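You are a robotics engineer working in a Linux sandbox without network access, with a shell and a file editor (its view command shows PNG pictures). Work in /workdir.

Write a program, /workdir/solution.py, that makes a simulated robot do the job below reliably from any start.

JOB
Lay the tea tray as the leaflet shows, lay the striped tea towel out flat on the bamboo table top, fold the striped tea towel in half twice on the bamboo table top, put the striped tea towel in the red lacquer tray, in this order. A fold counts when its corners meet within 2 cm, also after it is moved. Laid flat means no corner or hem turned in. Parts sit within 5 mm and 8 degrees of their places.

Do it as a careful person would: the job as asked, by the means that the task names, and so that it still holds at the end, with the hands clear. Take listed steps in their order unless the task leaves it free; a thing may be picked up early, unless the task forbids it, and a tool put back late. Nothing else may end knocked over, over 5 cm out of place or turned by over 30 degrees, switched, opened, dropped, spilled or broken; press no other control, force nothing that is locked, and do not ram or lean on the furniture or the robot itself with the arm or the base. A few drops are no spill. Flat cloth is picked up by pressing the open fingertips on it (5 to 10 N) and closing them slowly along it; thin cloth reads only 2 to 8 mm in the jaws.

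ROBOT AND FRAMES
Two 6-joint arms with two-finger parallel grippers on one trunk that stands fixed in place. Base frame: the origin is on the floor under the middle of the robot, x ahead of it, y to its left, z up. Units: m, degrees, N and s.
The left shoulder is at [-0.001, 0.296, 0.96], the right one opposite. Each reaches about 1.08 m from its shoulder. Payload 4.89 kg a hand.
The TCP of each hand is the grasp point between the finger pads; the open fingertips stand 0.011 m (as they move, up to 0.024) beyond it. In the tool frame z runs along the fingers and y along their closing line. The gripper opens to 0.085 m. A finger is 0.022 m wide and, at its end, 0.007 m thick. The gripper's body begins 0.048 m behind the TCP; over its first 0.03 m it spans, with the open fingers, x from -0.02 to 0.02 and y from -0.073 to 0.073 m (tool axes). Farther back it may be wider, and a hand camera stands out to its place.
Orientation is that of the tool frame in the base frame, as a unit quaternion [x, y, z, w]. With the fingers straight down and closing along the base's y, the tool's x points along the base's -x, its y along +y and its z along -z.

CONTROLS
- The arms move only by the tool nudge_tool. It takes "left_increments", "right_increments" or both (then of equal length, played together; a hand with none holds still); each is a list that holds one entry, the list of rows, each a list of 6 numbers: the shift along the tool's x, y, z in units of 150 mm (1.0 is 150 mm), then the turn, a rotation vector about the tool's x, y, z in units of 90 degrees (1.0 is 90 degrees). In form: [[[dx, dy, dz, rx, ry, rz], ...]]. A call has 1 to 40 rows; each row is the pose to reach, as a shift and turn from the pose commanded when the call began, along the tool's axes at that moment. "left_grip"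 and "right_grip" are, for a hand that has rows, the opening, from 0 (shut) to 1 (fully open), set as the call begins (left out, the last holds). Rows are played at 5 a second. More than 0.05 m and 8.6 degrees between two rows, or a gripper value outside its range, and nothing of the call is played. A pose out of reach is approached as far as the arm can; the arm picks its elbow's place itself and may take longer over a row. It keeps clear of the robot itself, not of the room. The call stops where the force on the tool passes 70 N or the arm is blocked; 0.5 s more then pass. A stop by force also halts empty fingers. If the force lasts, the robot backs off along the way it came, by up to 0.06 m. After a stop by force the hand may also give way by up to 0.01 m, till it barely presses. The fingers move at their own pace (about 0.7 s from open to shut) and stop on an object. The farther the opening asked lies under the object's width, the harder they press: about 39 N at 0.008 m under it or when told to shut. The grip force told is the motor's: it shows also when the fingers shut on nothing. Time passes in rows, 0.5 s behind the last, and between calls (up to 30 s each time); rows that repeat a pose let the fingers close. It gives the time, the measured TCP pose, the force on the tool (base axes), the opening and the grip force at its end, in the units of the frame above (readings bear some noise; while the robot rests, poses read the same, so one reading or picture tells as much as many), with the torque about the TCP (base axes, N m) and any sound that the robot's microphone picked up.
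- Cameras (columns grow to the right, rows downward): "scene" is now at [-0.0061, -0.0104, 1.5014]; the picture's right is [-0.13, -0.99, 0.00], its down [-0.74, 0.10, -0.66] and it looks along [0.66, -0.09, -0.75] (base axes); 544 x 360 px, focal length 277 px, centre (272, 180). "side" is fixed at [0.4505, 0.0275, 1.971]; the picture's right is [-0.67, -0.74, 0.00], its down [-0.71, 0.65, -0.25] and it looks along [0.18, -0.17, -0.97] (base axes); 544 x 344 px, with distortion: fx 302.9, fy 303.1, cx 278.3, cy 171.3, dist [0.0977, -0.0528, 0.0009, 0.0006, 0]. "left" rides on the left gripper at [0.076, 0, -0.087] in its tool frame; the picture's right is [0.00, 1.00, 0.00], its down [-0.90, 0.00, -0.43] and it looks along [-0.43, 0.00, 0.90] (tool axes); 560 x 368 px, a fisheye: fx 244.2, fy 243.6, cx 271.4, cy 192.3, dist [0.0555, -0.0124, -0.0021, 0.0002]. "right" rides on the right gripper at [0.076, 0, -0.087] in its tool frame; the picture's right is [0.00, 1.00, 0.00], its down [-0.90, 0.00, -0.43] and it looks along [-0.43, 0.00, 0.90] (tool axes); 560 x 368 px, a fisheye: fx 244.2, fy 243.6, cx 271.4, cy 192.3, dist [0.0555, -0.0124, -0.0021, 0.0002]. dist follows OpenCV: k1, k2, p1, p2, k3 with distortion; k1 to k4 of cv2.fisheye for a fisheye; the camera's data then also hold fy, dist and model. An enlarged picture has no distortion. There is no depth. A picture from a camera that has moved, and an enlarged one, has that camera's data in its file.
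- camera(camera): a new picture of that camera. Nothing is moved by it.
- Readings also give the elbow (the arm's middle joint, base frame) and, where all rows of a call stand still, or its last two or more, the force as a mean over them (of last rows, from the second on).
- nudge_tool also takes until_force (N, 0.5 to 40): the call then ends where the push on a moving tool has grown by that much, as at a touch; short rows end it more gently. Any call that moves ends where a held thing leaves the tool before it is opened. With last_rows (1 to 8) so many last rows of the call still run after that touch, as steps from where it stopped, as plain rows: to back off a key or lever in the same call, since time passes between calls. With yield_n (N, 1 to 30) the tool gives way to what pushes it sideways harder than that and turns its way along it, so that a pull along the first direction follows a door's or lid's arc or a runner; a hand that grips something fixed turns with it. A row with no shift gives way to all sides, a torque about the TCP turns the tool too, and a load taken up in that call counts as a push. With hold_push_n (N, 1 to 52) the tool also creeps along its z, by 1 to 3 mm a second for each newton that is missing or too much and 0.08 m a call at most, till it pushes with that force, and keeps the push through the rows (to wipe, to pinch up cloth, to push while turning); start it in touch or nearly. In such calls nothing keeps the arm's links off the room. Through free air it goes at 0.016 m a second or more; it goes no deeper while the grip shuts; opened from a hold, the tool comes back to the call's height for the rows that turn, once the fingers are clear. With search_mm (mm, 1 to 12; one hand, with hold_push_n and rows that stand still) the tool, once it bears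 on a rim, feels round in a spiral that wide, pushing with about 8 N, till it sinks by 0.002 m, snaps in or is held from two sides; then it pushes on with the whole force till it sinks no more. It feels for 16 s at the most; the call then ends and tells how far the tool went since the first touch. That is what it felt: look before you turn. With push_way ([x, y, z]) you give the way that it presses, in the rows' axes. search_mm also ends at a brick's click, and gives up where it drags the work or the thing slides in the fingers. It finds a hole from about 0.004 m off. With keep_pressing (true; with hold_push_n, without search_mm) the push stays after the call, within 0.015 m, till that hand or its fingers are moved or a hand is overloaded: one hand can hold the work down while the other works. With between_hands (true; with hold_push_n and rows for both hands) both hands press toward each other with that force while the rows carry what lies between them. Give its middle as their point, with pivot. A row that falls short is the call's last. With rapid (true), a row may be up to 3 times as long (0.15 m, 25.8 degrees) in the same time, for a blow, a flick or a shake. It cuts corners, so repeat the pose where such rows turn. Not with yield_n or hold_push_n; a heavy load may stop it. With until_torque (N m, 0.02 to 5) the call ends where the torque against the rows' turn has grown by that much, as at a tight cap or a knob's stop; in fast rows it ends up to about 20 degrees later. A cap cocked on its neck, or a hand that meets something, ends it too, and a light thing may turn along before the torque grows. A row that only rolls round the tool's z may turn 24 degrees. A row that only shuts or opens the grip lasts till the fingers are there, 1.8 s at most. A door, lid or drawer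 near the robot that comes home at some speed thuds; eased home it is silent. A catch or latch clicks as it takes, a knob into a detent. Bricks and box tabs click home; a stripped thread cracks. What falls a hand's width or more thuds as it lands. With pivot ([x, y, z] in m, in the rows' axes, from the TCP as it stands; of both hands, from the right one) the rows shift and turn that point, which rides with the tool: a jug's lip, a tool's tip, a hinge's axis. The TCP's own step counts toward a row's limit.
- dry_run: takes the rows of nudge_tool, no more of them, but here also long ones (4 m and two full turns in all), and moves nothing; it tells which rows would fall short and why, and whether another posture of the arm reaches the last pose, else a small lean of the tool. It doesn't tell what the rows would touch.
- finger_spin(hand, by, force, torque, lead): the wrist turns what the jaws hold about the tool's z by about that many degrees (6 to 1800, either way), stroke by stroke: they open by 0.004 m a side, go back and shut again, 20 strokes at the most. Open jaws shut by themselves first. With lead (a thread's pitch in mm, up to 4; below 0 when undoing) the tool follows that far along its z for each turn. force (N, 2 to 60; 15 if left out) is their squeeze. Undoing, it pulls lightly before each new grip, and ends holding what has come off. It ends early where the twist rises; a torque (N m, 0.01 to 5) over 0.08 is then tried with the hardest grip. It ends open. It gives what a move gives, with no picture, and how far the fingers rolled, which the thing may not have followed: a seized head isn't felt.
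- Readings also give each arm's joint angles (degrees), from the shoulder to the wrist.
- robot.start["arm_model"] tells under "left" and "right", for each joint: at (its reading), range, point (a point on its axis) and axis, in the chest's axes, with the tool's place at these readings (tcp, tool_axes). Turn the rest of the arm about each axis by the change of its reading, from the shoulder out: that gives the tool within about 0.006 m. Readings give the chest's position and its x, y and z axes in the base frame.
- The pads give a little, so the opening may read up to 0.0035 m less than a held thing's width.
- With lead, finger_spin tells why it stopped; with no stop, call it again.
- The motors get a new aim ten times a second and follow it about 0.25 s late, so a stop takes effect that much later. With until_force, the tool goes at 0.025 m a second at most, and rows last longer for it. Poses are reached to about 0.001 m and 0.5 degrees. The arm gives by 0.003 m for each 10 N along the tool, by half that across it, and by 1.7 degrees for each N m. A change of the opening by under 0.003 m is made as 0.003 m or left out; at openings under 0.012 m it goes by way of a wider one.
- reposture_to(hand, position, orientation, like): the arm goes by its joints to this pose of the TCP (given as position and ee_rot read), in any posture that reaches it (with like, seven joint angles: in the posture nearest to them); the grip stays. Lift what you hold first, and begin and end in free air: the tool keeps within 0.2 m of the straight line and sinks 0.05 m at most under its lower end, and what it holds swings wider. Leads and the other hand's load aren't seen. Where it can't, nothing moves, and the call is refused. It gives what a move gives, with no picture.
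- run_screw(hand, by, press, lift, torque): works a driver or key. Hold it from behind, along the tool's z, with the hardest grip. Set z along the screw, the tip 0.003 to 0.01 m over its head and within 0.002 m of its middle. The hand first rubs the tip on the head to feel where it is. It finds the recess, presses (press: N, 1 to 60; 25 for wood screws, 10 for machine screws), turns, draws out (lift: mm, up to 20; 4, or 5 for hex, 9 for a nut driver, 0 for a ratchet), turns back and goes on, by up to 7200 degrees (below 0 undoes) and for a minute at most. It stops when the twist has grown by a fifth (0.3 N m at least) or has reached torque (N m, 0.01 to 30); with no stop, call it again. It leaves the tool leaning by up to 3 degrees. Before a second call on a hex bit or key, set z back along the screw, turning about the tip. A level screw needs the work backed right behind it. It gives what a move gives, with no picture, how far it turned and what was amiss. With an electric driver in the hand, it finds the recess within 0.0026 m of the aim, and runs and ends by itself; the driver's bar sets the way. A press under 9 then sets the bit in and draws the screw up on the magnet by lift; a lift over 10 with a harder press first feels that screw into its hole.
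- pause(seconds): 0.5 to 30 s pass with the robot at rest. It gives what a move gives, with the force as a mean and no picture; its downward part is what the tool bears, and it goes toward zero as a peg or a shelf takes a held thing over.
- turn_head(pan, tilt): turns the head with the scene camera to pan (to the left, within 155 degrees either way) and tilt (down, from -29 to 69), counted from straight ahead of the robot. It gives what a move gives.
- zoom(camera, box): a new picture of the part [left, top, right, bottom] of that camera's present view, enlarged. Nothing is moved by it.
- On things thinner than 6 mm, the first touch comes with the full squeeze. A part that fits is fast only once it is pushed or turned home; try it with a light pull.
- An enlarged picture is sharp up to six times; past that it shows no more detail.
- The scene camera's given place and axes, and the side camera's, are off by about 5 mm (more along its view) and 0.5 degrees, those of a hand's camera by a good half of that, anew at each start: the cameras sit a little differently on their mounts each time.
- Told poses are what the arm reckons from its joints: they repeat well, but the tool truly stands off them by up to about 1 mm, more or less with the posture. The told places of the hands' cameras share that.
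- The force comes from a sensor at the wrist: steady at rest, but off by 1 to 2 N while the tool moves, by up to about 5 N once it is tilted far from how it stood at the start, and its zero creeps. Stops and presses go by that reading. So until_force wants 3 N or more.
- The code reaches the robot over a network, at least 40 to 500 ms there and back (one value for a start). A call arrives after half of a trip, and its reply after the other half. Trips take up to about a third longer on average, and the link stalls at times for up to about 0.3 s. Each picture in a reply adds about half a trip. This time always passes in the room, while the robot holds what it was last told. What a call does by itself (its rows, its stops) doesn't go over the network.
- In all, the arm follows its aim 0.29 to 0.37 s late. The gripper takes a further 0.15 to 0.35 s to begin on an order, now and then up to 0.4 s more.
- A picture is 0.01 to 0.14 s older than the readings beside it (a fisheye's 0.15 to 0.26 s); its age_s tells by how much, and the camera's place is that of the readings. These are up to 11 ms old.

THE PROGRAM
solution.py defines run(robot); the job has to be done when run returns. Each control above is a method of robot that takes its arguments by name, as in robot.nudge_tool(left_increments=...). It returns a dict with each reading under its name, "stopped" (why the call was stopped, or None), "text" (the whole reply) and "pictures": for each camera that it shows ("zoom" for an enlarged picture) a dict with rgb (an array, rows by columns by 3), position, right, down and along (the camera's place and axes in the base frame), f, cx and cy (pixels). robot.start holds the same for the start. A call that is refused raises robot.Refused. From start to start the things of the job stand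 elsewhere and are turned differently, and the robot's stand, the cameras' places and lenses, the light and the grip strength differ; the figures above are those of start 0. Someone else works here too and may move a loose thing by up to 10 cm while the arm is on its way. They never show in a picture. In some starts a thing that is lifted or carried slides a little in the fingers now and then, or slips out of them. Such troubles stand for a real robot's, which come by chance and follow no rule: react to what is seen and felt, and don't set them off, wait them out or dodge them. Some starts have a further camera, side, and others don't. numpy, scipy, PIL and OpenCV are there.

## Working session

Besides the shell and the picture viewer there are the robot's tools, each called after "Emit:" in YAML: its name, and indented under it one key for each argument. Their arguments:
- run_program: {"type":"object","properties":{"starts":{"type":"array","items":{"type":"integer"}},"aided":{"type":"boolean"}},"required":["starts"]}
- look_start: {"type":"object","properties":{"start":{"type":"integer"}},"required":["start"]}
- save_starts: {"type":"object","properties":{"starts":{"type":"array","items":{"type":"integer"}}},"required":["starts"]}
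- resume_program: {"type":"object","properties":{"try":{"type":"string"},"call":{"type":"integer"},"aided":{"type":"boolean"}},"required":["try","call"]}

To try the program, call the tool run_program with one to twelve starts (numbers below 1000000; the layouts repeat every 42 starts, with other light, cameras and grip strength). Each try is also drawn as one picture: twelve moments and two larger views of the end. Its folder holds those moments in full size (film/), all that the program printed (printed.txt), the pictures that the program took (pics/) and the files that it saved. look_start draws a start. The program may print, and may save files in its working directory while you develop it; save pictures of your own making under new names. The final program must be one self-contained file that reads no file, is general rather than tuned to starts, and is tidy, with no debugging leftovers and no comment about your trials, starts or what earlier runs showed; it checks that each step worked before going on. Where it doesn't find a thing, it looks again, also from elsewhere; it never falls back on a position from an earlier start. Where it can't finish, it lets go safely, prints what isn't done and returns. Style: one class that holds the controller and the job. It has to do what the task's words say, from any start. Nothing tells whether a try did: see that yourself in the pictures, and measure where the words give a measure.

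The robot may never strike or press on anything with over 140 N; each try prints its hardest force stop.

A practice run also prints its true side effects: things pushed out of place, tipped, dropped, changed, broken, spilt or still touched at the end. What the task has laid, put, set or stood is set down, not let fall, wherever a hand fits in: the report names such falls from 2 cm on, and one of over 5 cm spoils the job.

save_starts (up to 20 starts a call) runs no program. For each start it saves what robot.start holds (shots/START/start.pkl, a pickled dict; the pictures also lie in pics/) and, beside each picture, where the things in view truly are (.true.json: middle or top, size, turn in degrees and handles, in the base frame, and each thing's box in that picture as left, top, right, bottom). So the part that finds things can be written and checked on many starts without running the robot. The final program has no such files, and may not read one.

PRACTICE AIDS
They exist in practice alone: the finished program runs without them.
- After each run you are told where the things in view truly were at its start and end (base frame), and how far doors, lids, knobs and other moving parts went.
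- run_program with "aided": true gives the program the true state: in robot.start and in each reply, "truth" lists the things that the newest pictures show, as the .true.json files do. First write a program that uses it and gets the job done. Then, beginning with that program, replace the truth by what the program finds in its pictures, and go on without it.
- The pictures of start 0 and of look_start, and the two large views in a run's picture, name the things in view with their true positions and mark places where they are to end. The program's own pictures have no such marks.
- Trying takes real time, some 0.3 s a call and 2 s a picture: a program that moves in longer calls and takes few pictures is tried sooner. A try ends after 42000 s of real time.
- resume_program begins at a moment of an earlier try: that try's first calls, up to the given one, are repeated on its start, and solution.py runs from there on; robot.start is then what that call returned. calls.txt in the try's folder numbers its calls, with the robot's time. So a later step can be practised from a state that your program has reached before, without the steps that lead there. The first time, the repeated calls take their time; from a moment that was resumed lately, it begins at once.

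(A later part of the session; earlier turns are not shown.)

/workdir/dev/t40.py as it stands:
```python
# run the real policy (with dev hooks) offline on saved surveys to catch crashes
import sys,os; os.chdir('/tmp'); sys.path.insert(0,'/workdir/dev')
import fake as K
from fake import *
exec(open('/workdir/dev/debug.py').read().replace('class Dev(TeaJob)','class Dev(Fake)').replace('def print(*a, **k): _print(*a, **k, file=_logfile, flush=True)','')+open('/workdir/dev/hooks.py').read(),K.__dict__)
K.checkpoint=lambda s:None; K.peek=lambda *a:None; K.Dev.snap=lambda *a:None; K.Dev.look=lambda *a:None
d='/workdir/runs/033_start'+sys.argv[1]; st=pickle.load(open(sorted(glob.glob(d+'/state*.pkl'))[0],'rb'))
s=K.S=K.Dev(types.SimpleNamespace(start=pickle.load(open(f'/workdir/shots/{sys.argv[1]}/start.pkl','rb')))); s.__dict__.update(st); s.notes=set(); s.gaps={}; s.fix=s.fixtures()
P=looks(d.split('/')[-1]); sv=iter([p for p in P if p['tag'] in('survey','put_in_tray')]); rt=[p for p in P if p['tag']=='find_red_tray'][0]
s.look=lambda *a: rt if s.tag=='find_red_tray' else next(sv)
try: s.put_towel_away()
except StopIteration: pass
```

```bash
cd /workdir; cat src/50_tea.py
```

```text
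    # ---------------------------------------------------------------- the workplace

    def off_wall(self, hand, p, opening=OPEN):
        """The pose, moved away from the wall if it lies too near it."""
        for _ in range(3):
            room = self.wall_room(hand, p, opening)
            if room is None or room > WALL_MARGIN / 2:
                break
            p = p + vec(0, WALL_MARGIN - room, 0, 0, 0, 0)
        return p

    def in_reach(self, hand, p):
        """The pose, leaning as little more as the arm's reach requires."""
        outward = unit(p[:2] - self.arm[hand]["point"][0][:2])
        leaning = (p + vec(0, 0, 0, 0, more * outward) for more in sorted(range(-40, 41, 5), key=abs))
        return next((q for q in leaning if self.wall_room(hand, q) is not None), p)

    def route(self, hand, target, height=TRAVEL):
        """A way for an empty hand: up to a safe height, across, and down."""
        ends = [self.in_reach(hand, vec(p[:2], max(p[2], height), p[3:])) for p in (self.at(hand), target)]
        across = [self.off_wall(hand, self.in_reach(hand, p), self.opening(hand)) for p in np.linspace(*ends, 7)[1:-1]]
        return [ends[0], *across, ends[1], target]

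    def travel(self, targets, height=TRAVEL, **how):
        stopped = self.move({h: self.route(h, p, height) for h, p in targets.items()}, hold=1, **how)
        if stopped:
            raise RuntimeError(f"a hand was stopped on its way ({stopped})")

    def find_workplace(self):
        """Finds the table's edges, the leaflet and the tea tray, and how the right camera sits."""
        self.travel({"left": LEFT_REST, "right": pose((0.6, -0.3, 1.1))})
        for attempt, (x, y) in enumerate(((0.6, -0.3), (0.5, -0.3), (0.7, -0.3), (0.55, -0.2), (0.6, -0.35), (0.45, -0.25))):
            self.travel({"right": self.leaned("right", vec(x, y, 1.1))})
            rough = find_table(self.look("right"))
            if None in rough:
                continue
            self.front, self.wall = rough
            pic = self.overview(attempt)
            tray = find_tea_tray(pic)
            fitted = tray is not None and fit_mount([self.view_tray(tray, yaw) for yaw in (-75, 0, 75)], tray)
            if not fitted:
                continue
            pic = remounted(pic, fitted[0])
            edges = find_table(pic)
            if None not in edges and np.abs(np.subtract(edges, rough)).max() < 0.02:
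                (self.mount["right"], self.tray), (self.front, self.wall) = fitted, edges
                self.back = find_leaflet(pic, self.tray[0] + TRAY_HALF[1])
                return
        raise RuntimeError("the table's edges and the tea tray were not found")

    def view_tray(self, tray, yaw):
        spot = on_tray(tray, (0.015, 0), TRAY_TOP)[0]
        self.travel({"right": self.leaned("right", spot + vec(0.03 * towards(yaw), 0.15), yaw)}, grip=OPEN)
        return self.look("right", spot, 0.12)

    def overview(self, attempt=0):
        """A picture of the table's right half, each further attempt from another place."""
        offset = ((0, 0), (-0.04, 0.12), (0.04, -0.05), (0, 0.25))[attempt % 4]
        self.travel({"right": self.leaned("right", vec(vec(self.front + 0.2, self.wall + 0.26) + offset, 1.07))},
                    grip=OPEN)
        return self.look("right")

    def sightings(self, pic):
        return find_parts(pic, vec(self.front, self.back - 0.02, self.wall, self.wall + 0.9))

    def loose_parts(self, pic):
        """The parts that aren't seated, each with its foot on the table, on the tray or in a recess."""
        parts = []
        for kind, foot in self.sightings(pic):
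            sunk = raised(pic, foot, RECESS_FLOOR)
            if norm(on_tray(self.tray, RECESSES, RECESS_FLOOR) - sunk).min() < 0.006:
                foot = sunk
            elif self.over_tea_tray(sunk):
                foot = raised(pic, foot, TRAY_TOP)
            if all(norm((foot - seat)[:2]) > 0.02 for seat in self.seated.values()):
                parts.append((kind, foot))
        return parts

    def over_tea_tray(self, points):
        return (np.abs((points[..., :2] - self.tray[:2]) @ rot(Z, self.tray[2])[:2, :2]) < TRAY_HALF).all(-1)

    def fixtures(self, loose=()):
        """How high the tea tray, the leaflet, the seated parts and some loose ones stand."""
        points = map_points()
        layers = [TRAY_TOP * self.over_tea_tray(points), np.clip(2 * (points[..., 0] - self.back), 0, 0.3)]
        for kind, foot in [*loose, *((PLACES[slot][0], foot) for slot, foot in self.seated.items())]:
            top = foot[2] - TABLE + PARTS[kind]["height"]
            layers.append(top * (norm(points[..., :2] - foot[:2]) < PARTS[kind]["radius"]))
        for middle, radius in teapot_limbs(self.seated[0], self.tray[2]) if 0 in self.seated else []:
            layers.append((middle[2] + radius - TABLE) * (norm(points[..., :2] - middle[:2]) < radius))
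        return TABLE + np.max(layers, axis=0)

    def height_map(self, pic, without):
        """How high things stand on the table, leaving out the part whose foot is given."""
        points = map_points()
        tone, seen = sample(pic, points)
        made = materials(tone)
        teal = grown(made["teal"] & seen & (points[..., 0] > self.front), -1)
        cloth = grown(teal, 6) & ~made["wood"]
        heap = cloth * np.minimum(0.015 + MAP_STEP * ndimage.distance_transform_edt(cloth), 0.08)
        lacquer = 0.02 * grown(grown(made["red"] & seen, -16), 18)
        loose = [part for part in self.loose_parts(pic) if norm(part[1][:2] - without[:2]) > 0.02]
        return np.maximum(self.fixtures(loose), TABLE + np.maximum(heap, lacquer))

    # ---------------------------------------------------------------- the tea tray

    def lay_tea_tray(self):
        """Brings each part to its place, again and again till it is seen to sit there."""
        misses = 0
        for _ in range(30):
            wide = self.overview(misses // 2)
            rough = find_tea_tray(wide, self.sightings(wide), self.tray)
            astray = len(self.seated) == len(PLACES) and self.loose_parts(wide)
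            if misses or astray or rough is None or tray_shift(rough, self.tray) > 0.009:
                self.inspect_tray(self.tray if rough is None else rough)
            slot = min(set(range(len(PLACES))) - set(self.seated), default=None)
            if slot is None:
                return
            misses = 0 if self.set_part(slot, wide, misses) else misses + 1
            if misses > 8:
                break
        raise RuntimeError(f"the {PLACES[slot][0]} could not be set in its place")

    def set_part(self, slot, wide, attempt):
        try:
            found = self.locate(slot, wide, attempt)
            return found and self.transfer(slot, *found) and self.sits(slot)
        except RuntimeError as trouble:
            print(f"Taking the {PLACES[slot][0]} anew: {trouble}.")
            self.put_part_down()
            return False

    def put_part_down(self):
        """Lowers whatever the right hand holds till it stands, and lets go."""
        if self.now["right_gripper_force"] > 5:
            self.go("right", self.shifted("right", -0.2 * Z), speed=0.025, until_force=3.5)
            self.set_grip(["right"], self.opening("right") + GRIP_PLAY, hold=3)

    def inspect_tray(self, rough):
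        """Measures anew where the tea tray stands, and which parts sit in their places on it."""
        pics = [self.view_tray(rough, yaw) for yaw in (-20, 60)]
        marks, recesses = {}, {}
        for pic in pics:
            recesses.update(find_recesses(pic, rough))
            for slot, (kind, recess, _) in enumerate(PLACES):
                foot = measure_part(pic, kind, place_of(rough, slot), 0.008)
                if foot is not None:
                    marks[recess] = foot
        marks = recesses if len(recesses) > 1 else {**marks, **recesses}
        if len(marks) > 1 and tray_shift(fit_tray(rough, marks), self.tray) > (0.001 if marks is recesses else 0.004):
            self.tray = fit_tray(rough, marks)
        self.seated = {}
        for slot in range(len(PLACES)):
            any(self.sits(slot, pic) for pic in pics)

    def place(self, slot):
        return self.seated[0] + LID_SEAT * Z if slot == 1 and 0 in self.seated else place_of(self.tray, slot)

    def locate(self, slot, wide, attempt):
        """A loose part for a place: its foot, its spout's heading if it has one, and the things round it."""
        kind = PLACES[slot][0]
        wanted = sum(k == kind and s not in self.seated for s, (k, _, _) in enumerate(PLACES))
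        loose = [foot for k, foot in self.loose_parts(wide) if k == kind][:wanted + attempt]
        for rough in sorted(loose, key=lambda foot: norm(foot[:2] - self.tray[:2])) + [self.place(slot)]:
            spot = vec(rough[0] + 0.02, max(rough[1], self.wall + 0.12), TRAVEL)
            self.travel({"right": self.leaned("right", spot)}, grip=OPEN)
            near = self.look("right", rough + 0.02 * Z, 0.1)
            foot = measure_part(near, kind, rough, 0.02)
            if foot is not None:
                heights = self.height_map(wide, foot)
                return foot, self.spout_heading(near, foot) if kind == "teapot" else None, heights
        return None

    def spout_heading(self, pic, foot):
        """Where spout and handle look too much alike, a view from their side tells them apart."""
        spout, lead = find_spout([pic], foot)
        if lead < 40:
            yaw = wrap(spout + 90, 180)
            spot = vec(foot[:2] - 0.04 * towards(yaw), TRAVEL)
            self.travel({"right": self.leaned("right", np.maximum(spot, (0, self.wall + 0.13, 0)), yaw)})
            spout, _ = find_spout([pic, self.look("right", foot + 0.03 * Z, 0.1)], foot)
        return spout

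    def sits(self, slot, pic=None):
        """Tells whether a part is seen in its place, and notes it."""
        kind, place = PLACES[slot][0], self.place(slot)
        pic = pic or self.look("right", place + 0.02 * Z, 0.08)
        foot, play = measure_part(pic, kind, place, 0.008), max(PARTS[kind]["play"], 0.0036)
        if foot is None and kind == "teapot":
            lid, play = find_knob(pic, place + LID_SEAT * Z, 0.01), 2 * play
            foot = None if lid is None else lid - LID_SEAT * Z
        if foot is None or norm(foot - place) > play:
            return False
        if kind == "teapot" and abs(wrap(find_spout([pic], foot)[0] - self.tray[2], 180)) > 5.5:
            return False
        self.seated[slot] = foot
        return True

    def plan_transfer(self, kind, foot, spout, heights, place, turn):
        """The poses in which to take and to set down a part; turn None leaves its heading free."""
        opening = PARTS[kind]["grip"][0] + GRIP_PLAY
        yaws = range(-165, 166, 15) if spout is None else [
            wrap(spout + side + off) for side in (0, 180) for off in range(-40, 41, 10)]
        for margin, higher in ((0.010, 0), (0.005, 0), (0.005, 0.012 * (kind != "lid")), (0.0025, 0)):
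            ground, plans = widened(heights, margin), []

            def fits(p):
                hull = p[:3] + hand_hull(opening) @ axes(p).T
                return ((hull[:, 2] > map_height(ground, hull) + 0.001).all()
                        and self.possible("right", p, opening, min(WALL_MARGIN, 2 * margin)))

            for tilt in range(-55, 31, 5):
                takes = [p for p in (hold_pose(kind, foot, yaw, tilt, higher) for yaw in yaws) if fits(p)]
                if turn is None:
                    sets = [p for p in (hold_pose(kind, place, yaw, tilt, higher) for yaw in yaws) if takes and fits(p)]
                    pairs = [(a, b) for a in takes for b in sets]
                else:
                    pairs = [(a, hold_pose(kind, place, wrap(a[3] + turn), tilt, higher)) for a in takes]
                    pairs = [(a, b) for a, b in pairs if fits(b)]
                for a, b in pairs:
                    askew = 0 if spout is None else abs(wrap(a[3] - spout, 180))
                    cost = abs(tilt + 5) + max(tilt, 0) + abs(a[3] - b[3]) / 8 + abs(a[3] - 30) / 15 + askew / 3
                    plans.append((cost, a, b))
            if plans:
                return min(plans, key=lambda plan: plan[0])[1:]
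        return None

    def plan_stopover(self, kind, foot, spout, heights, turn):
        """A free spot away from the wall where a part can be set down and taken anew, with the poses for it."""
        spots = grid((self.front + 0.17, self.wall + 0.35), (0.12, 0.24), 0.015, TABLE).reshape(-1, 3)
        for room in (0.085, 0.07):
            free = spots[map_height(widened(heights, room), spots) < TABLE + 0.002]
            cost = norm(free - foot) + 3 * np.maximum(self.wall + 0.22 - free[:, 1], 0)
            for spot in free[np.argsort(cost)[:6:2]]:
                for share in (1, 0.7, 0.4) if turn else (1,):
                    plan = self.plan_transfer(kind, foot, spout, heights, spot, turn and turn * share)
                    if plan:
                        return spot, plan
        raise RuntimeError(f"the {kind} stands where the hand can't take it")

    def transfer(self, slot, foot, spout, heights):
        """Moves a part toward its place; tells whether it was set down there.
        One that sits badly on the tray may be leaning, so it is first stood on the table."""
        kind, place = PLACES[slot][0], self.place(slot)
        width = PARTS[kind]["grip"][0]
        turn = None if spout is None else wrap(self.tray[2] - spout)
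        goal, plan = place, None if foot[2] > TABLE + 0.01 else self.plan_transfer(kind, foot, spout, heights, place, turn)
        if plan is None:
            goal, plan = self.plan_stopover(kind, foot, spout, heights, turn)
        take, put = plan
        done = (self.take_part(kind, foot, take)
                and self.carry_part(kind, take[:3] - foot, put, goal, heights)
                and self.set_part_down(kind, put))
        self.set_grip(["right"], width + GRIP_PLAY)
        self.go("right", self.shifted("right", 0.03 * Z), self.shifted("right", (0, 0.003, 0.08)), speed=0.1, hold=1)
        return done and goal is place

    def take_part(self, kind, foot, take):
        width = PARTS[kind]["grip"][0]
        self.travel({"right": above(take, 0.055)}, grip=width + GRIP_PLAY)
        exact = measure_part(self.look("right", foot + PARTS[kind]["ring"][1] * Z, 0.05), kind, foot, 0.008)
        if exact is not None:
            take = take + pose(exact - foot)
        elif foot[2] < TABLE + 0.01:
            return False
        self.go("right", above(take, PARTS[kind]["height"] - PARTS[kind]["low"] + 0.005), speed=0.1)
        if self.go("right", take, speed=0.025, until_force=5):
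            return False
        self.set_grip(["right"], width - 0.011, hold=4)
        return self.holds(kind)

    def holds(self, kind):
        return abs(self.opening("right") + 0.0015 - PARTS[kind]["grip"][0]) < 0.006

    def carry_part(self, kind, reach, put, goal, heights):
        """Carries the held part upright to just above its goal, low and round what is in the way."""
        start, width = self.at("right"), PARTS[kind]["grip"][0]
        origin = start[:3] - reach
        under_part, under_hand = widened(heights, PARTS[kind]["radius"] + 0.012), widened(heights, 0.012)
        under_limbs = widened(heights, 0.07) - 0.012 if kind == "teapot" else under_part
        turns = np.linspace(0, put[3] - start[3], 31)
        bends = grid((origin + goal) / 2, 0.12, 0.03, TABLE).reshape(-1, 3)
        bends = np.maximum(bends, (self.front + 0.04, min(origin[1], goal[1]), 0))
        tracks = [np.vstack([np.linspace(origin, b, 16), np.linspace(b, goal, 16)[1:]]) for b in bends]
        track = min(tracks, key=lambda t: norm(np.diff(t[:, :2], axis=0)) @ (1 + 100 * (map_height(under_part, t[1:]) - TABLE)))
        path = []
        for spot, turn in zip(track, turns):
            R = rot(Z, turn)
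            p = pose(vec(spot[:2], TABLE) + R @ reach, start[3] + turn, R[:2, :2] @ start[4:])
            p = self.off_wall("right", p, width)
            hull, spot = p[:3] + hand_hull(width) @ axes(p).T, p[:3] - R @ reach
            p[2] += 0.012 + max(map_height(under_part, spot) - TABLE, map_height(under_limbs, spot) - TABLE,
                                (map_height(under_hand, hull) - hull[:, 2]).max())
            path.append(p)
        path = np.array(path)
        along = vec(0, np.cumsum(norm(np.diff(path[:, :2], axis=0))))
        path[:, 2] = (path[:, 2] - np.abs(along - along[:, None])).max(1)
        stopped = self.go("right", vec(start[:2], path[0, 2], start[3:]), *path, above(put, HOVER), speed=0.055, hold=1)
        return not stopped and self.holds(kind)

    def set_part_down(self, kind, put):
        """Lowers the part into its seat; if it has slid in the fingers and won't sink, feels for the deepest spot."""
        aims = [put + pose(vec(side * PARTS[kind]["play"] * towards(put[3]), 0)) for side in (0, 1, -1, 2, -2)]
        heights = []
        for aim in aims:
            heights.append(self.lower_part(aim, rise=0.007 if heights else 0))
            if not self.holds(kind) or heights[-1] < put[2] + 0.002:
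                break
        else:
            self.lower_part(aims[np.argmax(np.array(heights) < min(heights) + 0.0015)], rise=0.007)
        return self.holds(kind)

    def lower_part(self, aim, rise):
        """Lowers the hand at a pose till the part touches; tells how high the hand then is."""
        lifted = self.shifted("right", rise * Z)
        self.go("right", lifted, vec(aim[:2], lifted[2], aim[3:]), speed=0.03, hold=1)
        self.go("right", above(aim, -0.03), speed=0.007, until_force=3.5)
        return self.at("right")[2]
```

```bash
cd /workdir; sh dev/mk.sh dev/e25.py; cd dev; timeout 500 python3 t32.py | cut -c1-60; cd ..; cat dev/e25.py; cat dev/mk.sh
```

```text
((0.335, -0.585, (0.15, 0.765), 0), None, set(), {('room', '
((0.535, -0.69, (0.3, 0.76), -19), None, set(), {('room', 'r
((0.335, -0.69, (0.23, 0.76), -24), None, set(), {('room', '
((0.535, -0.585, (0.15, 0.79), -5), None, set(), {('room', '
((0.38, -0.585, (0.31, 0.8), 18), None, set(), {('room', 'ri
((0.38, -0.64, (0.14, 0.75), 2), None, set(), {('room', 'rig
((0.485, -0.64, (0.3, 0.76), -3), None, set(), {('room', 'ri
((0.535, -0.635, (0.3, 0.8), 18), None, set(), {('room', 'ri
LIMIT=5400
def closeup(s,spot):
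    old,s.tag=s.tag,'close'
    s.rest('right')
    s.travel({'left':s.leaned('left',vec(spot[0]+.056,spot[1],TABLE+.1))},TABLE+.09,grip=OPEN)
    s.look('left',vec(spot,TABLE+.008),.045); s.tag=old; s.cloth('close')
def second_fold(s,sheet):
    r=TeaJob.second_fold(s,sheet); closeup(s,r[2]-(.012,.012)); return r
Dev.second_fold=second_fold
def press(s,poses,force,**k):
    TeaJob.press(s,poses,force,**k); s.log('   push',force,[s.now[h+'_force'][2] for h in poses])
Dev.press=press
def run(robot):
    global S
    s=S=Dev(robot)
    try:
        s.work(); s.log('END')
        m,t=s.red_tray; closeup(s,m+rot(Z,t)[:2,:2]@(.06,.075))
    except Exception: print(traceback.format_exc())
cd /workdir; cat src/[0-8]*.py dev/debug.py dev/hooks.py $1 > solution.py; python3 -c "import ast;ast.parse(open('solution.py').read())"
```

```bash
cd /workdir; cat src/20_vision.py src/30_clothvision.py
```

```text
def project(pic, points):
    """Pixels at which a picture shows points of the base frame."""
    d = np.asarray(points, float) - pic["position"]
    x, y, z = d @ pic["right"], d @ pic["down"], d @ pic["along"]
    if pic.get("model") == "fisheye":
        r = np.maximum(np.hypot(x, y), 1e-9)
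        t = np.minimum(np.arctan2(r, z), 1.5)
        scale = t * (1 + sum(k * t ** (2 * i + 2) for i, k in enumerate(pic["dist"]))) / r
    else:
        scale = 1 / np.maximum(z, 1e-3)
    return np.stack([pic["cx"] + pic["f"] * x * scale,
                     pic["cy"] + pic.get("fy", pic["f"]) * y * scale], -1) - 0.5


def finger_blocks(opening):
    """The fingers and the palm as convex blocks of points, in the tool's axes."""
    sections = finger_sections(opening)
    blocks = [[(a * (x + 0.001), side * y, z + 0.002) for z, x, y0, y1 in pair
               for a in (-1, 1) for y in (y0 - 0.003, y1 + 0.004)]
              for side in (-1, 1) for pair in zip(sections, sections[1:])]
    blocks.append([(x, y, z) for x in (-0.032, 0.034) for y in (-0.04, 0.04) for z in (-0.056, -0.08)])
    return np.array(blocks)


def unhidden(pic, blocks):
    """Mask of the pixels that show the room and not one of the convex blocks."""
    mask = np.ones(pic["rgb"].shape[:2], np.uint8)
    if pic.get("model") == "fisheye":
        mask = cv2.circle(mask * 0, (int(pic["cx"]), int(pic["cy"])), int(1.08 * pic["f"]), 1, -1)
    for block in blocks:
        pixels = np.clip(project(pic, block), -1e4, 1e4)
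        cv2.fillConvexPoly(mask, cv2.convexHull(pixels.astype(np.int32)), 0)
    return mask


def wood_colour(rgb, mask):
    """The bamboo's colour in a picture: the reference for all other colours in it."""
    c = rgb[::3, ::3][mask[::3, ::3] > 0].astype(np.float32) + 1
    r, g, b = c.T
    wood = (r > 70) & (g / r > 0.6) & ((g / r < 0.95) | (r > GLARE)) & (b / g < 0.8)
    clear = wood & (r < GLARE)
    if clear.sum() < 50:
        return np.median(c[wood] if wood.any() else c, axis=0)
    return np.median(c[clear] / b[clear, None], axis=0) * np.median(b[wood])


def toned(rgb, mask):
    """A picture's colours as multiples of the bamboo's. Overexposed bamboo gets its own colour back."""
    tone = (rgb.astype(np.float32) + 1) / wood_colour(rgb, mask)
    green, blue = hues(tone)
    glaring = (rgb[..., 0] > GLARE) & (green > -0.03) & (blue < np.interp(rgb[..., 1], (GLARE - 5, GLARE + 7), (0.15, 0.29)))
    tone[glaring] = tone[glaring, 2:]
    return tone


def sample(pic, points):
    """Colours (as multiples of the bamboo's) at a 2-D array of points, and which of them are in view."""
    uv = np.clip(project(pic, points), -1e4, 1e4).astype(np.float32)
    seen = cv2.remap(pic["mask"], uv, None, cv2.INTER_NEAREST) > 0
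    return cv2.remap(pic["tone"], uv, None, cv2.INTER_LINEAR, borderMode=cv2.BORDER_REPLICATE), seen


def grid(centre, half, step, z):
    """A level grid of points; its first index runs along x, its second along y."""
    hx, hy = (np.round(np.broadcast_to(half, 2) / step)).astype(int)
    x, y = np.mgrid[-hx:hx + 1, -hy:hy + 1] * step
    return np.stack([x + centre[0], y + centre[1], np.full(x.shape, z)], -1)


def remounted(pic, mount):
    """The picture with its camera shifted (m) and turned (rad) in the camera's own axes."""
    C = np.stack([pic["right"], pic["down"], pic["along"]], 1)
    right, below, along = (C @ cv2.Rodrigues(mount[3:])[0]).T
    return {**pic, "position": pic["position"] + C @ mount[:3], "right": right, "down": below, "along": along}


def hues(tone):
    """How much greener than red, and how much bluer than green, a colour is than the bamboo."""
    light = np.log(tone + 0.02)
    return light[..., 1] - light[..., 0], light[..., 2] - light[..., 1]


def clay_share(tone):
    green, blue = hues(tone)
    return np.clip((0.5 * blue - green) / 0.22, 0, 1)


def materials(tone):
    green, blue = hues(tone)
    return {"wood": (np.abs(green) < 0.09) & (blue + green < 0.22) & (blue < 0.16),
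            "pale": (green > 0.09) & (green < 0.3) & (blue + green > 0.26),
            "teal": (green > 0.31) & (blue > 0.2),
            "clay": (0.5 * blue - green > 0.12) & (green < -0.04),
            "red": green < -0.2}


def disc(radius):
    n = int(np.ceil(radius))
    return (np.hypot(*np.mgrid[-n:n + 1, -n:n + 1]) <= radius).astype(np.uint8)


def grown(mask, radius):
    change = cv2.dilate if radius > 0 else cv2.erode
    return change(mask.astype(np.uint8), disc(abs(radius))) > 0


def largest(mask, weight=None):
    """The connected part of a mask with the most pixels, or the most weight."""
    labels, count = ndimage.label(mask)
    sums = np.bincount(labels[mask if weight is None else mask & weight], minlength=count + 1)
    return (labels == sums.argmax()) & mask


def round_spots(mask, points, radius, least, allowed=True):
    """Middles of the round patches of that radius in a mask, the clearest first."""
    step = points[1, 0, 0] - points[0, 0, 0]
    kernels = [disc(r / step).astype(np.float32) for r in (0.9 * radius, radius + 0.004, radius + 0.011)]
    inner, near, far = (cv2.filter2D(mask.astype(np.float32), -1, k) for k in kernels)
    score = (inner / kernels[0].sum() - 0.8 * (far - near) / (kernels[2].sum() - kernels[1].sum())) * allowed
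    spots = []
    while score.max() > least:
        spots.append(points.reshape(-1, 3)[score.argmax()])
        score[norm(points - spots[-1]) < 1.7 * radius] = 0
    return spots


def fit_ring(pic, guess, radius, shade, reach=0.012):
    """Finds a level ring across which shade(colour) rises outward: its middle and its radius, or None."""
    step = 0.0005
    points = grid(guess, radius + reach + 0.003, step, guess[2])
    tone, seen = sample(pic, points)
    slopes = np.array(np.gradient(cv2.GaussianBlur(shade(tone), (0, 0), 1.2))) * seen
    slopes /= np.hypot(*slopes) + np.percentile(np.hypot(*slopes), 90) + 1e-6
    n = int(radius / step) + 5
    way = np.mgrid[-n:n + 1, -n:n + 1] * step / radius
    band = np.exp(-((np.hypot(*way) - 1) * radius / 0.0008) ** 2)
    votes = sum(cv2.filter2D(s, -1, w * band) for s, w in zip(slopes, way))
    centre = points.reshape(-1, 3)[np.argmax(np.where(norm(points - guess) < reach, votes, -np.inf))]

    rays, radii = towards(np.arange(0, 360, 3)), radius + np.arange(-0.003, 0.003, 0.0001)
    tone, seen = sample(pic, centre + radii[:, None] * np.c_[rays, np.zeros(len(rays))][:, None])
    rise = ndimage.gaussian_filter(shade(tone), (0.7, 3), order=(0, 1), mode=("wrap", "nearest"))
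    usable = seen.all(1) & (rise.max(1) > 0.25 * np.percentile(rise.max(1), 80))
    if usable.mean() < 0.35:
        return None
    A, found = np.c_[rays, np.ones(len(rays))][usable], radii[rise.argmax(1)][usable]
    fit = vec(0, 0, np.median(found))
    for width in (0.001, 0.0006, 0.0004, 0.0003, 0.0003):
        weight = 1 / (1 + ((found - A @ fit) / width) ** 2)
        fit = np.linalg.lstsq(A * weight[:, None], found * weight, rcond=None)[0]
    if np.sum(np.abs(found - A @ fit) < 0.0005) < max(0.3 * len(rays), 0.55 * seen.all(1).sum()):
        return None
    return centre + vec(fit[:2], 0), fit[2]


def towel_view(pic, centre, half, front, back=np.inf, height=0.002):
    """The table from above: its points, and which of them are towel, teal cloth, paper, and in view.
    What is pale before the table's front or behind the leaflet's foot is no stripe."""
    points = grid(centre, half, VIEW_STEP, TABLE + height)
    tone, seen = sample(pic, points)
    made = materials(tone)
    teal = grown(grown(made["teal"] & seen & (tone[..., 0] < 0.75), -1), 1)
    green, blue = hues(tone)
    pale = (green > 0.08) & (blue > 0.19) & (blue + green > 0.29) & seen & (points[..., 0] > front)
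    cloth = grown(grown(teal | pale & grown(teal, 11) & (points[..., 0] < back - 0.004), 2), -2)
    cloth = grown(grown(ndimage.binary_fill_holes(cloth), -1), 1)
    paper = grown(largest(grown(pale & ~cloth, -4), points[..., 0] > back), 4)
    return {"points": points, "towel": largest(cloth, teal), "teal": teal, "paper": paper, "seen": seen}


def covered(view):
    """The area that the towel covers, as a share of its whole."""
    return view["towel"].sum() * VIEW_STEP ** 2 / TOWEL.prod()


def extent(view):
    """The towel's greatest length as it lies."""
    return np.ptp(view["points"][view["towel"]][:, :2] @ towards(np.arange(0, 180, 10)).T, axis=0).max()


def outline(view):
    """The towel's outline in even steps, anticlockwise, and where it is the towel's own edge."""
    contours, _ = cv2.findContours(view["towel"].astype(np.uint8), cv2.RETR_EXTERNAL, cv2.CHAIN_APPROX_NONE)
    if not contours or len(contours[0]) < 60:
        return np.zeros((0, 2)), np.zeros(0, bool)
    j, i = contours[0][:, 0].T
    line = ndimage.gaussian_filter1d(view["points"][i, j, :2], 1.0, axis=0, mode="wrap")
    own = ndimage.binary_erosion(view["seen"], iterations=3)[i, j]
    along = vec(0, np.cumsum(norm(np.diff(line, axis=0))))
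    even = np.arange(0, along[-1], VIEW_STEP)
    return np.stack([np.interp(even, along, c) for c in line.T], 1), np.interp(even, along, own) > 0.5


def stripe_edges(view, inside):
    """The stripes' edges within a mask, as complex numbers: the squares of the tone's slopes."""
    gx, gy = np.gradient(cv2.GaussianBlur(view["teal"].astype(np.float32), (0, 0), 1.5))
    return ((gx + 1j * gy) ** 2)[inside]


def stripe_heading(view, centre, radius):
    """Which way the stripes run about a point."""
    inside = grown(view["towel"], -3) & (norm(view["points"][..., :2] - centre[:2]) < radius)
    return np.angle(stripe_edges(view, inside).sum(), deg=True) / 2 + 90


def rucked(view):
    """Whether stripes bend or break off well inside the outline, as they do where the top layer is out of place."""
    edges = stripe_edges(view, grown(view["towel"], -8))
    askew = np.abs(np.angle(edges * edges.sum().conj(), deg=True)) > 50
    return np.sqrt(np.abs(edges[askew])).sum() * VIEW_STEP > 0.02


def find_tips(view):
    """The points of the outline as (tip, inward way, flaw); a true corner lying flat has a flaw under 1.
    The tip is where the hems meet, even if the cloth is curled there."""
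    line, own = outline(view)
    before, after = (np.roll(line, k, axis=0) - line for k in (22, -22))
    angles = (heading(before.T) - heading(after.T)) % 360
    tips, steps = [], np.arange(12, 32)
    for i in np.flatnonzero((angles < 135) & (angles == ndimage.minimum_filter1d(angles, 31, mode="wrap"))):
        arms = [(i + side * steps) % len(line) for side in (-1, 1)]
        if not own[i] or own[np.hstack(arms)].mean() < 0.7:
            continue
        fits = [np.polyfit(steps, line[arm], 1) for arm in arms]
        (a, p), (b, q) = [(unit(slope), start) for slope, start in fits]
        bent = max(norm(np.vander(steps, 2) @ fit - line[arm]).max() for fit, arm in zip(fits, arms))
        meeting = p + a * np.linalg.lstsq(np.c_[a, -b], q - p, rcond=None)[0][0]
        blunt, inward = norm(meeting - line).min(), unit(a + b)
        flaws = (abs((heading(a) - heading(b)) % 360 - 90) / 20, bent / 0.003, blunt / 0.015)
        tips.append((meeting if blunt < 0.014 else line[i], inward, norm(flaws)))
    return tips


def end_of(view, line, way):
    """The towel's outermost point in some way, and the way from there into the cloth."""
    tip = line[np.argmax(line @ way)]
    cloth = view["points"][view["towel"]][:, :2]
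    return tip, unit(cloth[norm(cloth - tip) < 0.05].mean(0) - tip)


def plain_length(view, start, way):
    """How far a narrow band runs from a point before it meets a stripe or leaves the cloth."""
    band = np.arange(0.01, 0.15, VIEW_STEP)[:, None, None] * towards(way) + np.outer((-0.004, 0.004), towards(way + 90))
    cells = np.moveaxis((start + band - view["points"][0, 0, :2]) / VIEW_STEP, -1, 0)
    return VIEW_STEP * np.cumprod(ndimage.map_coordinates(view["teal"], cells, order=0).all(1)).sum()


def short_edges(view):
    """The short edges that lie open behind a doubled towel, the clearest first; no stripe crosses them.
    For each: the hand for its corner, the corner, the ways along it and into the cloth, and its other end."""
    (line, _), edges = outline(view), []
    for tip, middle, flaw in find_tips(view):
        for hand in HANDS:
            along, inward = towards(heading(middle) + 45 * SIDE[hand] * np.array([1, -1]))
            plain = max(plain_length(view, tip + depth * inward, heading(along) + askew)
                        for depth in (0.02, 0.026) for askew in (-8, 0, 8))
            beside = (np.abs((line - tip) @ inward) < 0.07) & (norm(line - tip) < TOWEL[1] + 0.02)
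            end = end_of(view, line[beside], along - 0.3 * inward)
            lacking = abs(norm(end[0] - tip) - TOWEL[1])
            crossing = wrap(stripe_heading(view, tip + 0.08 * along + 0.02 * inward, 0.04) - heading(along), 180)
            if flaw < 2 and tip[0] > line[:, 0].mean() and (plain > 0.07 or abs(crossing) < 25) and lacking < 0.08:
                edges.append((flaw + 20 * lacking - 10 * plain, hand, tip, along, inward, end))
    return [edge[1:] for edge in sorted(edges, key=lambda edge: edge[0])]


def lies_open(view):
    """Whether most of the towel is spread, with its stripes running across the table's depth."""
    middle = view["points"][view["towel"]].mean(0)
    return covered(view) > 0.65 and abs(wrap(stripe_heading(view, middle, 0.12) - 90, 180)) < 30


def edge_ends(view, way):
    """For each hand, its corner of the edge that faces that way: (tip, way along the hem, way inward)."""
    (line, _), tips, ends = outline(view), find_tips(view), {}
    turn = wrap(stripe_heading(view, line.mean(0), 0.12) - 90, 180)
    for hand in HANDS:
        outward = towards(heading(way + SIDE[hand] * Y) + turn)
        end = line[np.argmax(line @ outward)]
        near = [t for t in tips if norm(t[0] - end) < 0.025 and t[1] @ outward < -0.9]
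        tip, inward, _ = min(near + [(end, -outward, 3.0)], key=lambda t: t[2])
        ends[hand] = (tip, *towards(heading(inward) + 45 * SIDE[hand] * way[0] * np.array([1, -1])))
    return ends


def fit_sheet(view):
    """The four corners of the towel as it lies (near right, far right, far left, near left), and the
    largest distance between its outline and the straight sides, away from the corners."""
    line, own = outline(view)
    if len(line) == 0 or own.mean() < 0.9:
        return None
    box = cv2.boxPoints(cv2.minAreaRect(line.astype(np.float32))).astype(float)
    corners = box[np.argsort(heading((box - box.mean(0)).T))]
    for _ in range(2):
        sides = []
        nearest = side_distances(line, corners).argmin(0)
        for k in range(4):
            if np.sum(nearest == k) < 10:
                return None
            sides.append(cv2.fitLine(1000 * line[nearest == k], cv2.DIST_HUBER, 0, 0.01, 0.001).reshape(2, 2))
        corners = np.array([p + a * np.linalg.lstsq(np.c_[a, -b], q - p, rcond=None)[0][0]
                            for (a, p), (b, q) in zip(np.roll(sides, 1, axis=0), sides)]) / 1000
    plain = line[norm(line - corners[:, None]).min(0) > 0.04]
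    return corners, np.percentile(vec(0, side_distances(plain, corners).min(0)), 99)


def lies_as(view, size, slack=0.016, blunt=0.013, over=(0.012, 0.012)):
    """The towel's corners if it covers a neat rectangle of that size (along x, along y), else None."""
    sheet, uneven = fit_sheet(view) or (None, np.inf)
    if uneven > slack or (corner_gaps(view, sheet) > blunt).any() or rucked(view):
        return None
    excess = norm(np.roll(sheet, -1, axis=0) - sheet) - np.tile(size, 2)
    return sheet if -slack < excess.min() and (excess < np.tile(over, 2)).all() else None


def corner_gaps(view, sheet):
    """How far the cloth stays from each corner; a curled one leaves a gap."""
    return norm(outline(view)[0] - sheet[:, None]).min(1)


def side_distances(points, corners):
    sides = (np.roll(corners, -1, axis=0) - corners)[:, None]
    offsets = points - corners[:, None]
    share = np.clip((offsets * sides).sum(-1) / (sides ** 2).sum(-1), 0, 1)
    return norm(offsets - share[..., None] * sides)


def find_red_tray(pic, centre):
    """The red tray's middle and the heading of its length, or None."""
    points = grid(centre, 0.35, VIEW_STEP, TABLE + RED_RIM)
    tone, seen = sample(pic, points)
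    red = largest(grown(grown(grown(materials(tone)["red"] & seen, 3), -6), 3))
    if red.sum() < 0.25 * RED_TRAY.prod() / VIEW_STEP ** 2:
        return None
    middle, size, angle = cv2.minAreaRect(points[red][:, :2].astype(np.float32))
    if np.abs(np.sort(size)[::-1] - RED_TRAY).max() > 0.015:
        return None
    return np.array(middle), wrap(angle + 90 * (size[0] < size[1]), 180)


def depth_in(red_tray, points):
    """How far inside the red tray's outline points lie."""
    middle, turn = red_tray
    return (RED_TRAY / 2 - np.abs((points[..., :2] - middle) @ rot(Z, turn)[:2, :2])).min(-1)
```

```bash
cd /workdir; timeout 550 python3 dev/t40.py 29 | tail -1; ls runs/065_start91 | head -30; cat dev/hooks.py; cat dev/debug.py
```

```text
[113|0s|10] put_towel_down [] -> None
calls.txt
film
film.png
log.txt
look003.pkl
look005.pkl
look007.pkl
look009.pkl
look011.pkl
look013.pkl
look015.pkl
look017.pkl
look026.pkl
look028.pkl
look030.pkl
look032.pkl
look041.pkl
look043.pkl
look045.pkl
look047.pkl
look051.pkl
look053.pkl
look055.pkl
look057.pkl
look059.pkl
look068.pkl
look070.pkl
look072.pkl
look074.pkl
look083.pkl
V={}; LIMIT=4800
trace('lower_part','take_part','set_part_down','locate','inspect_tray','hang_taut','take_ends','lay_doubled','take_short_edge','take_edge','draw_over_edge','lay_flat','stroke_out','take_outermost','put_leaflet_back','put_towel_down','put_in_tray','settle_in_tray','find_red_tray','lay_tea_tray')
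_brief=brief
def brief(v): return 'view' if isinstance(v,dict) and 'towel' in v else _brief(v)
def carry(s,*a,**k):
    try: TeaJob.carry(s,*a,**k)
    finally: s.snap('carry')
def pinch(s,p,*a,**k):
    n=s.n
    try: TeaJob.pinch(s,p,*a,**k)
    finally: s.log('pinch',brief(p),'retry' if s.n-n>5+5*k.get('layered',0) else '',[s.opening(h) for h in p])
    if 'layered' in k or 'force' in k: peek(s,'pinched',list(p),.06)
def slip_off(s,hands,by):
    peek(s,'laid',hands,.09); TeaJob.slip_off(s,hands,by)
def survey(s,*a):
    old,s.tag=s.tag,'survey'; v=TeaJob.survey(s,*a); s.tag=old; return v
Dev.carry=carry; Dev.pinch=pinch; Dev.survey=survey; Dev.slip_off=slip_off; _lies=lies_as
def lies_as(view,size,*tol,**k):
    r=fit_sheet(view); ok=_lies(view,size,*tol,**k); S.cloth('check%d'%round(np.log2(TOWEL.prod()/size.prod())))
    S.log('SHEET',ok is not None,r and (np.round(1000*norm(r[0]-np.roll(r[0],-1,0))).tolist(),brief(r[1]),np.round(1000*norm(outline(view)[0]-r[0][:,None]).min(1)).tolist()),'area %.3f'%(view['towel'].sum()*VIEW_STEP**2/size.prod())); checkpoint(S)
    if time.time()-S.t0>LIMIT and size.prod()>.1: raise KeyError('time')
    return ok
def peek(s,tag,hands=('right',),r=.07):
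    old,s.tag=s.tag,tag
    for h in hands: s.look(h,s.tip(h),r)
    s.tag=old; s.cloth(tag); s.log('   tips',[np.round(1000*(s.tip(h)-(s.front,s.wall,TABLE))).tolist() for h in HANDS],[s.now[h+'_force'] for h in HANDS])
def meet(s,tag):
    c=np.array(s.truth['striped tea towel'][0]['own_corners']); d=norm(c[:,None]-c)[np.triu_indices(4,1)]
    s.log('MEET',tag,np.round(1000*d).astype(int).tolist())
def scoop(s,c,w):
    try: return TeaJob.scoop(s,c,w)
    finally: peek(s,'faces',list(c),.06)
Dev.scoop=scoop


import time, pickle, traceback
np.set_printoptions(precision=4, suppress=True, linewidth=200)
class Dev(TeaJob):
    def __init__(s, robot):
        s.t0 = time.time(); s.n = 0; s.truth = {}; s.tag = ''
        s.note(robot.start)
        super().__init__(robot)
    def note(s, r):
        names = {t['name'] for t in r.get('truth', [])}
        for n in names: s.truth[n] = [t for t in r['truth'] if t['name'] == n]
    def call(s, name, **kw):
        r = super().call(name, **kw); s.n += 1; s.note(r)
        if r.get('stopped') and 'as much as was asked' not in r['stopped']: s.log('STOP', r['stopped'])
        for k in r:
            if 'sound' in k or 'heard' in k or 'short' in k: s.log(k, r[k])
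        return r
    def log(s, *a): print(f"[{s.n}|{s.now['time_s']:.0f}s|{time.time()-s.t0:.0f}]", *a)
    def look(s, hand, *a, **k): return s.keep(super().look(hand, *a, **k), hand)
    def look_ahead(self, at, radius):
        """An enlarged picture of a spot from the head's camera."""
        wide = self.first["pictures"]["scene"]
        size = np.array(wide["rgb"].shape[1::-1])
        half = wide["f"] * radius / norm(at - wide["position"])
        middle = np.clip(project(wide, at), half, size - half)
        pic = self.call("zoom", camera="scene", box=[int(v) for v in vec(middle - half, middle + half)])["pictures"]["zoom"]
        ahead = [b for h in HANDS for b in self.arm_blocks(h) if ((b - pic["position"]) @ pic["along"]).min() > 0.02]
        pic["mask"] = unhidden(pic, ahead)
        pic["tone"] = (pic["rgb"].astype(np.float32) + 1) / wood_colour(pic["rgb"], pic["mask"])
        return self.keep(pic,'scene')

    def gap(s):
        B=[np.vstack([arm_balls(s.arm[h],s.joints(h)),np.c_[s.frame(h)[0]+hand_hull(s.opening(h))@s.frame(h)[1].T,np.zeros(len(hand_hull(0)))]]) for h in HANDS]
        return (norm(B[0][:,None,:3]-B[1][None,:,:3])-B[0][:,3:]-B[1][:,3]).min()
    def play(s, rows, grip=None, **o):
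        r=super().play(rows,grip,**o)
        for h,p in rows.items():
            e=norm(s.at(h)[:3]-p[-1][:3])
            if e>.008 and not o: s.log('SHORT',h,brief(p[-1]),brief(s.at(h)),[(k,v) for k,v in s.now.items() if 'reach' in k],s.joints(h).round())
        if s.gap()<.015: s.log('GAP',s.gap())
        return r
    def cloth(s,tag):
        t=s.truth.get('striped tea towel')
        if t: s.log('TOWEL',tag,np.round((np.array(t[0]['own_corners'])-(s.front,s.wall,TABLE))*1000).astype(int).tolist(),t[0]['lies_open'],t[0]['top_z'],[s.opening(h) for h in HANDS])
    def snap(s,tag,z=.82):
        old,s.tag=s.tag,'snap'; s.look_ahead(vec(s.front+.17,s.wall+.5,z),.36); s.tag=old; s.cloth(tag)
    def keep(s, pic, hand):
        d = {k: v for k, v in pic.items() if k not in ('tone','rgb','mask')}
        d.update(png=cv2.imencode('.png',np.dstack([pic['rgb'],pic['mask']]))[1], truth=dict(s.truth), hand=hand, tag=s.tag, now={k:v for k,v in s.now.items() if k not in('pictures','truth')})
        pickle.dump(d, open(f'look{s.n:03d}.pkl', 'wb'))
        return pic

def brief(v):
    if isinstance(v, dict): return 'pic' if 'rgb' in v else {k: brief(x) for k, x in v.items()}
    if isinstance(v, np.ndarray): return v.round(4).tolist() if v.size <= 12 else f'arr{v.shape}'
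    if isinstance(v, (list, tuple)): return [brief(x) for x in v[:8]]
    if isinstance(v, (float, np.floating)): return round(float(v), 4)
    if isinstance(v, np.bool_): return bool(v)
    return v
def trace(*names):
    for name in names:
        def wrapit(name=name):
            f = getattr(TeaJob, name)
            def g(s, *a, **k):
                old, s.tag = s.tag, name
                r = f(s, *a, **k); s.tag = old
                s.log(name, brief(a), '->', brief(r)); return r
            setattr(Dev, name, g)
        wrapit()
def tracef(*names):
    for name in names:
        def wrapit(name=name):
            f = globals()[name]
            def g(*a, **k):
                r = f(*a, **k); print('   ', name, brief(a), '->', brief(r)); return r
            globals()[name] = g
        wrapit()
_logfile = open('log.txt', 'w')
_print = print
def print(*a, **k): _print(*a, **k, file=_logfile, flush=True)

import base64, zlib, types
def checkpoint(s, name=''):
    d = {k: v for k, v in s.__dict__.items() if k not in ('robot', 'first', 'now', 't0')}
    pickle.dump(d, open(f'state{s.n:03d}.pkl', 'wb')); s.log('CHECKPOINT', s.n, name)
def resumed(robot):
    first, state = pickle.loads(zlib.decompress(base64.b64decode(BLOB)))
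    s = Dev(types.SimpleNamespace(start=first)); s.robot = robot; s.__dict__.update(state)
    s.call('pause', seconds=0.5)
    return s
```

```bash
cd /workdir; for r in 060 061 062 063 064 065; do echo -n "$r: "; ls -d runs/${r}_* 2>/dev/null | sed 's/.*start//' | while read n; do echo -n "$n($((n%42))) "; done; echo; done; df -h /workdir | tail -1; du -sh runs; cat > dev/e28.py <<'E'
LIMIT=2400
E
sed -n '2,$p' dev/e25.py >> dev/e28.py; sh dev/mk.sh dev/e28.py
```

```text
060: 168(0) 199(31) 
061: 136(10) 
062: 136(10) 
063: 136(10) 
064: 136(10) 
065: 100(16) 103(19) 107(23) 111(27) 112(28) 86(2) 87(3) 88(4) 91(7) 93(9) 95(11) 96(12) 
/dev/vda        252G   11G   71G  13% /
8.2G	runs
```

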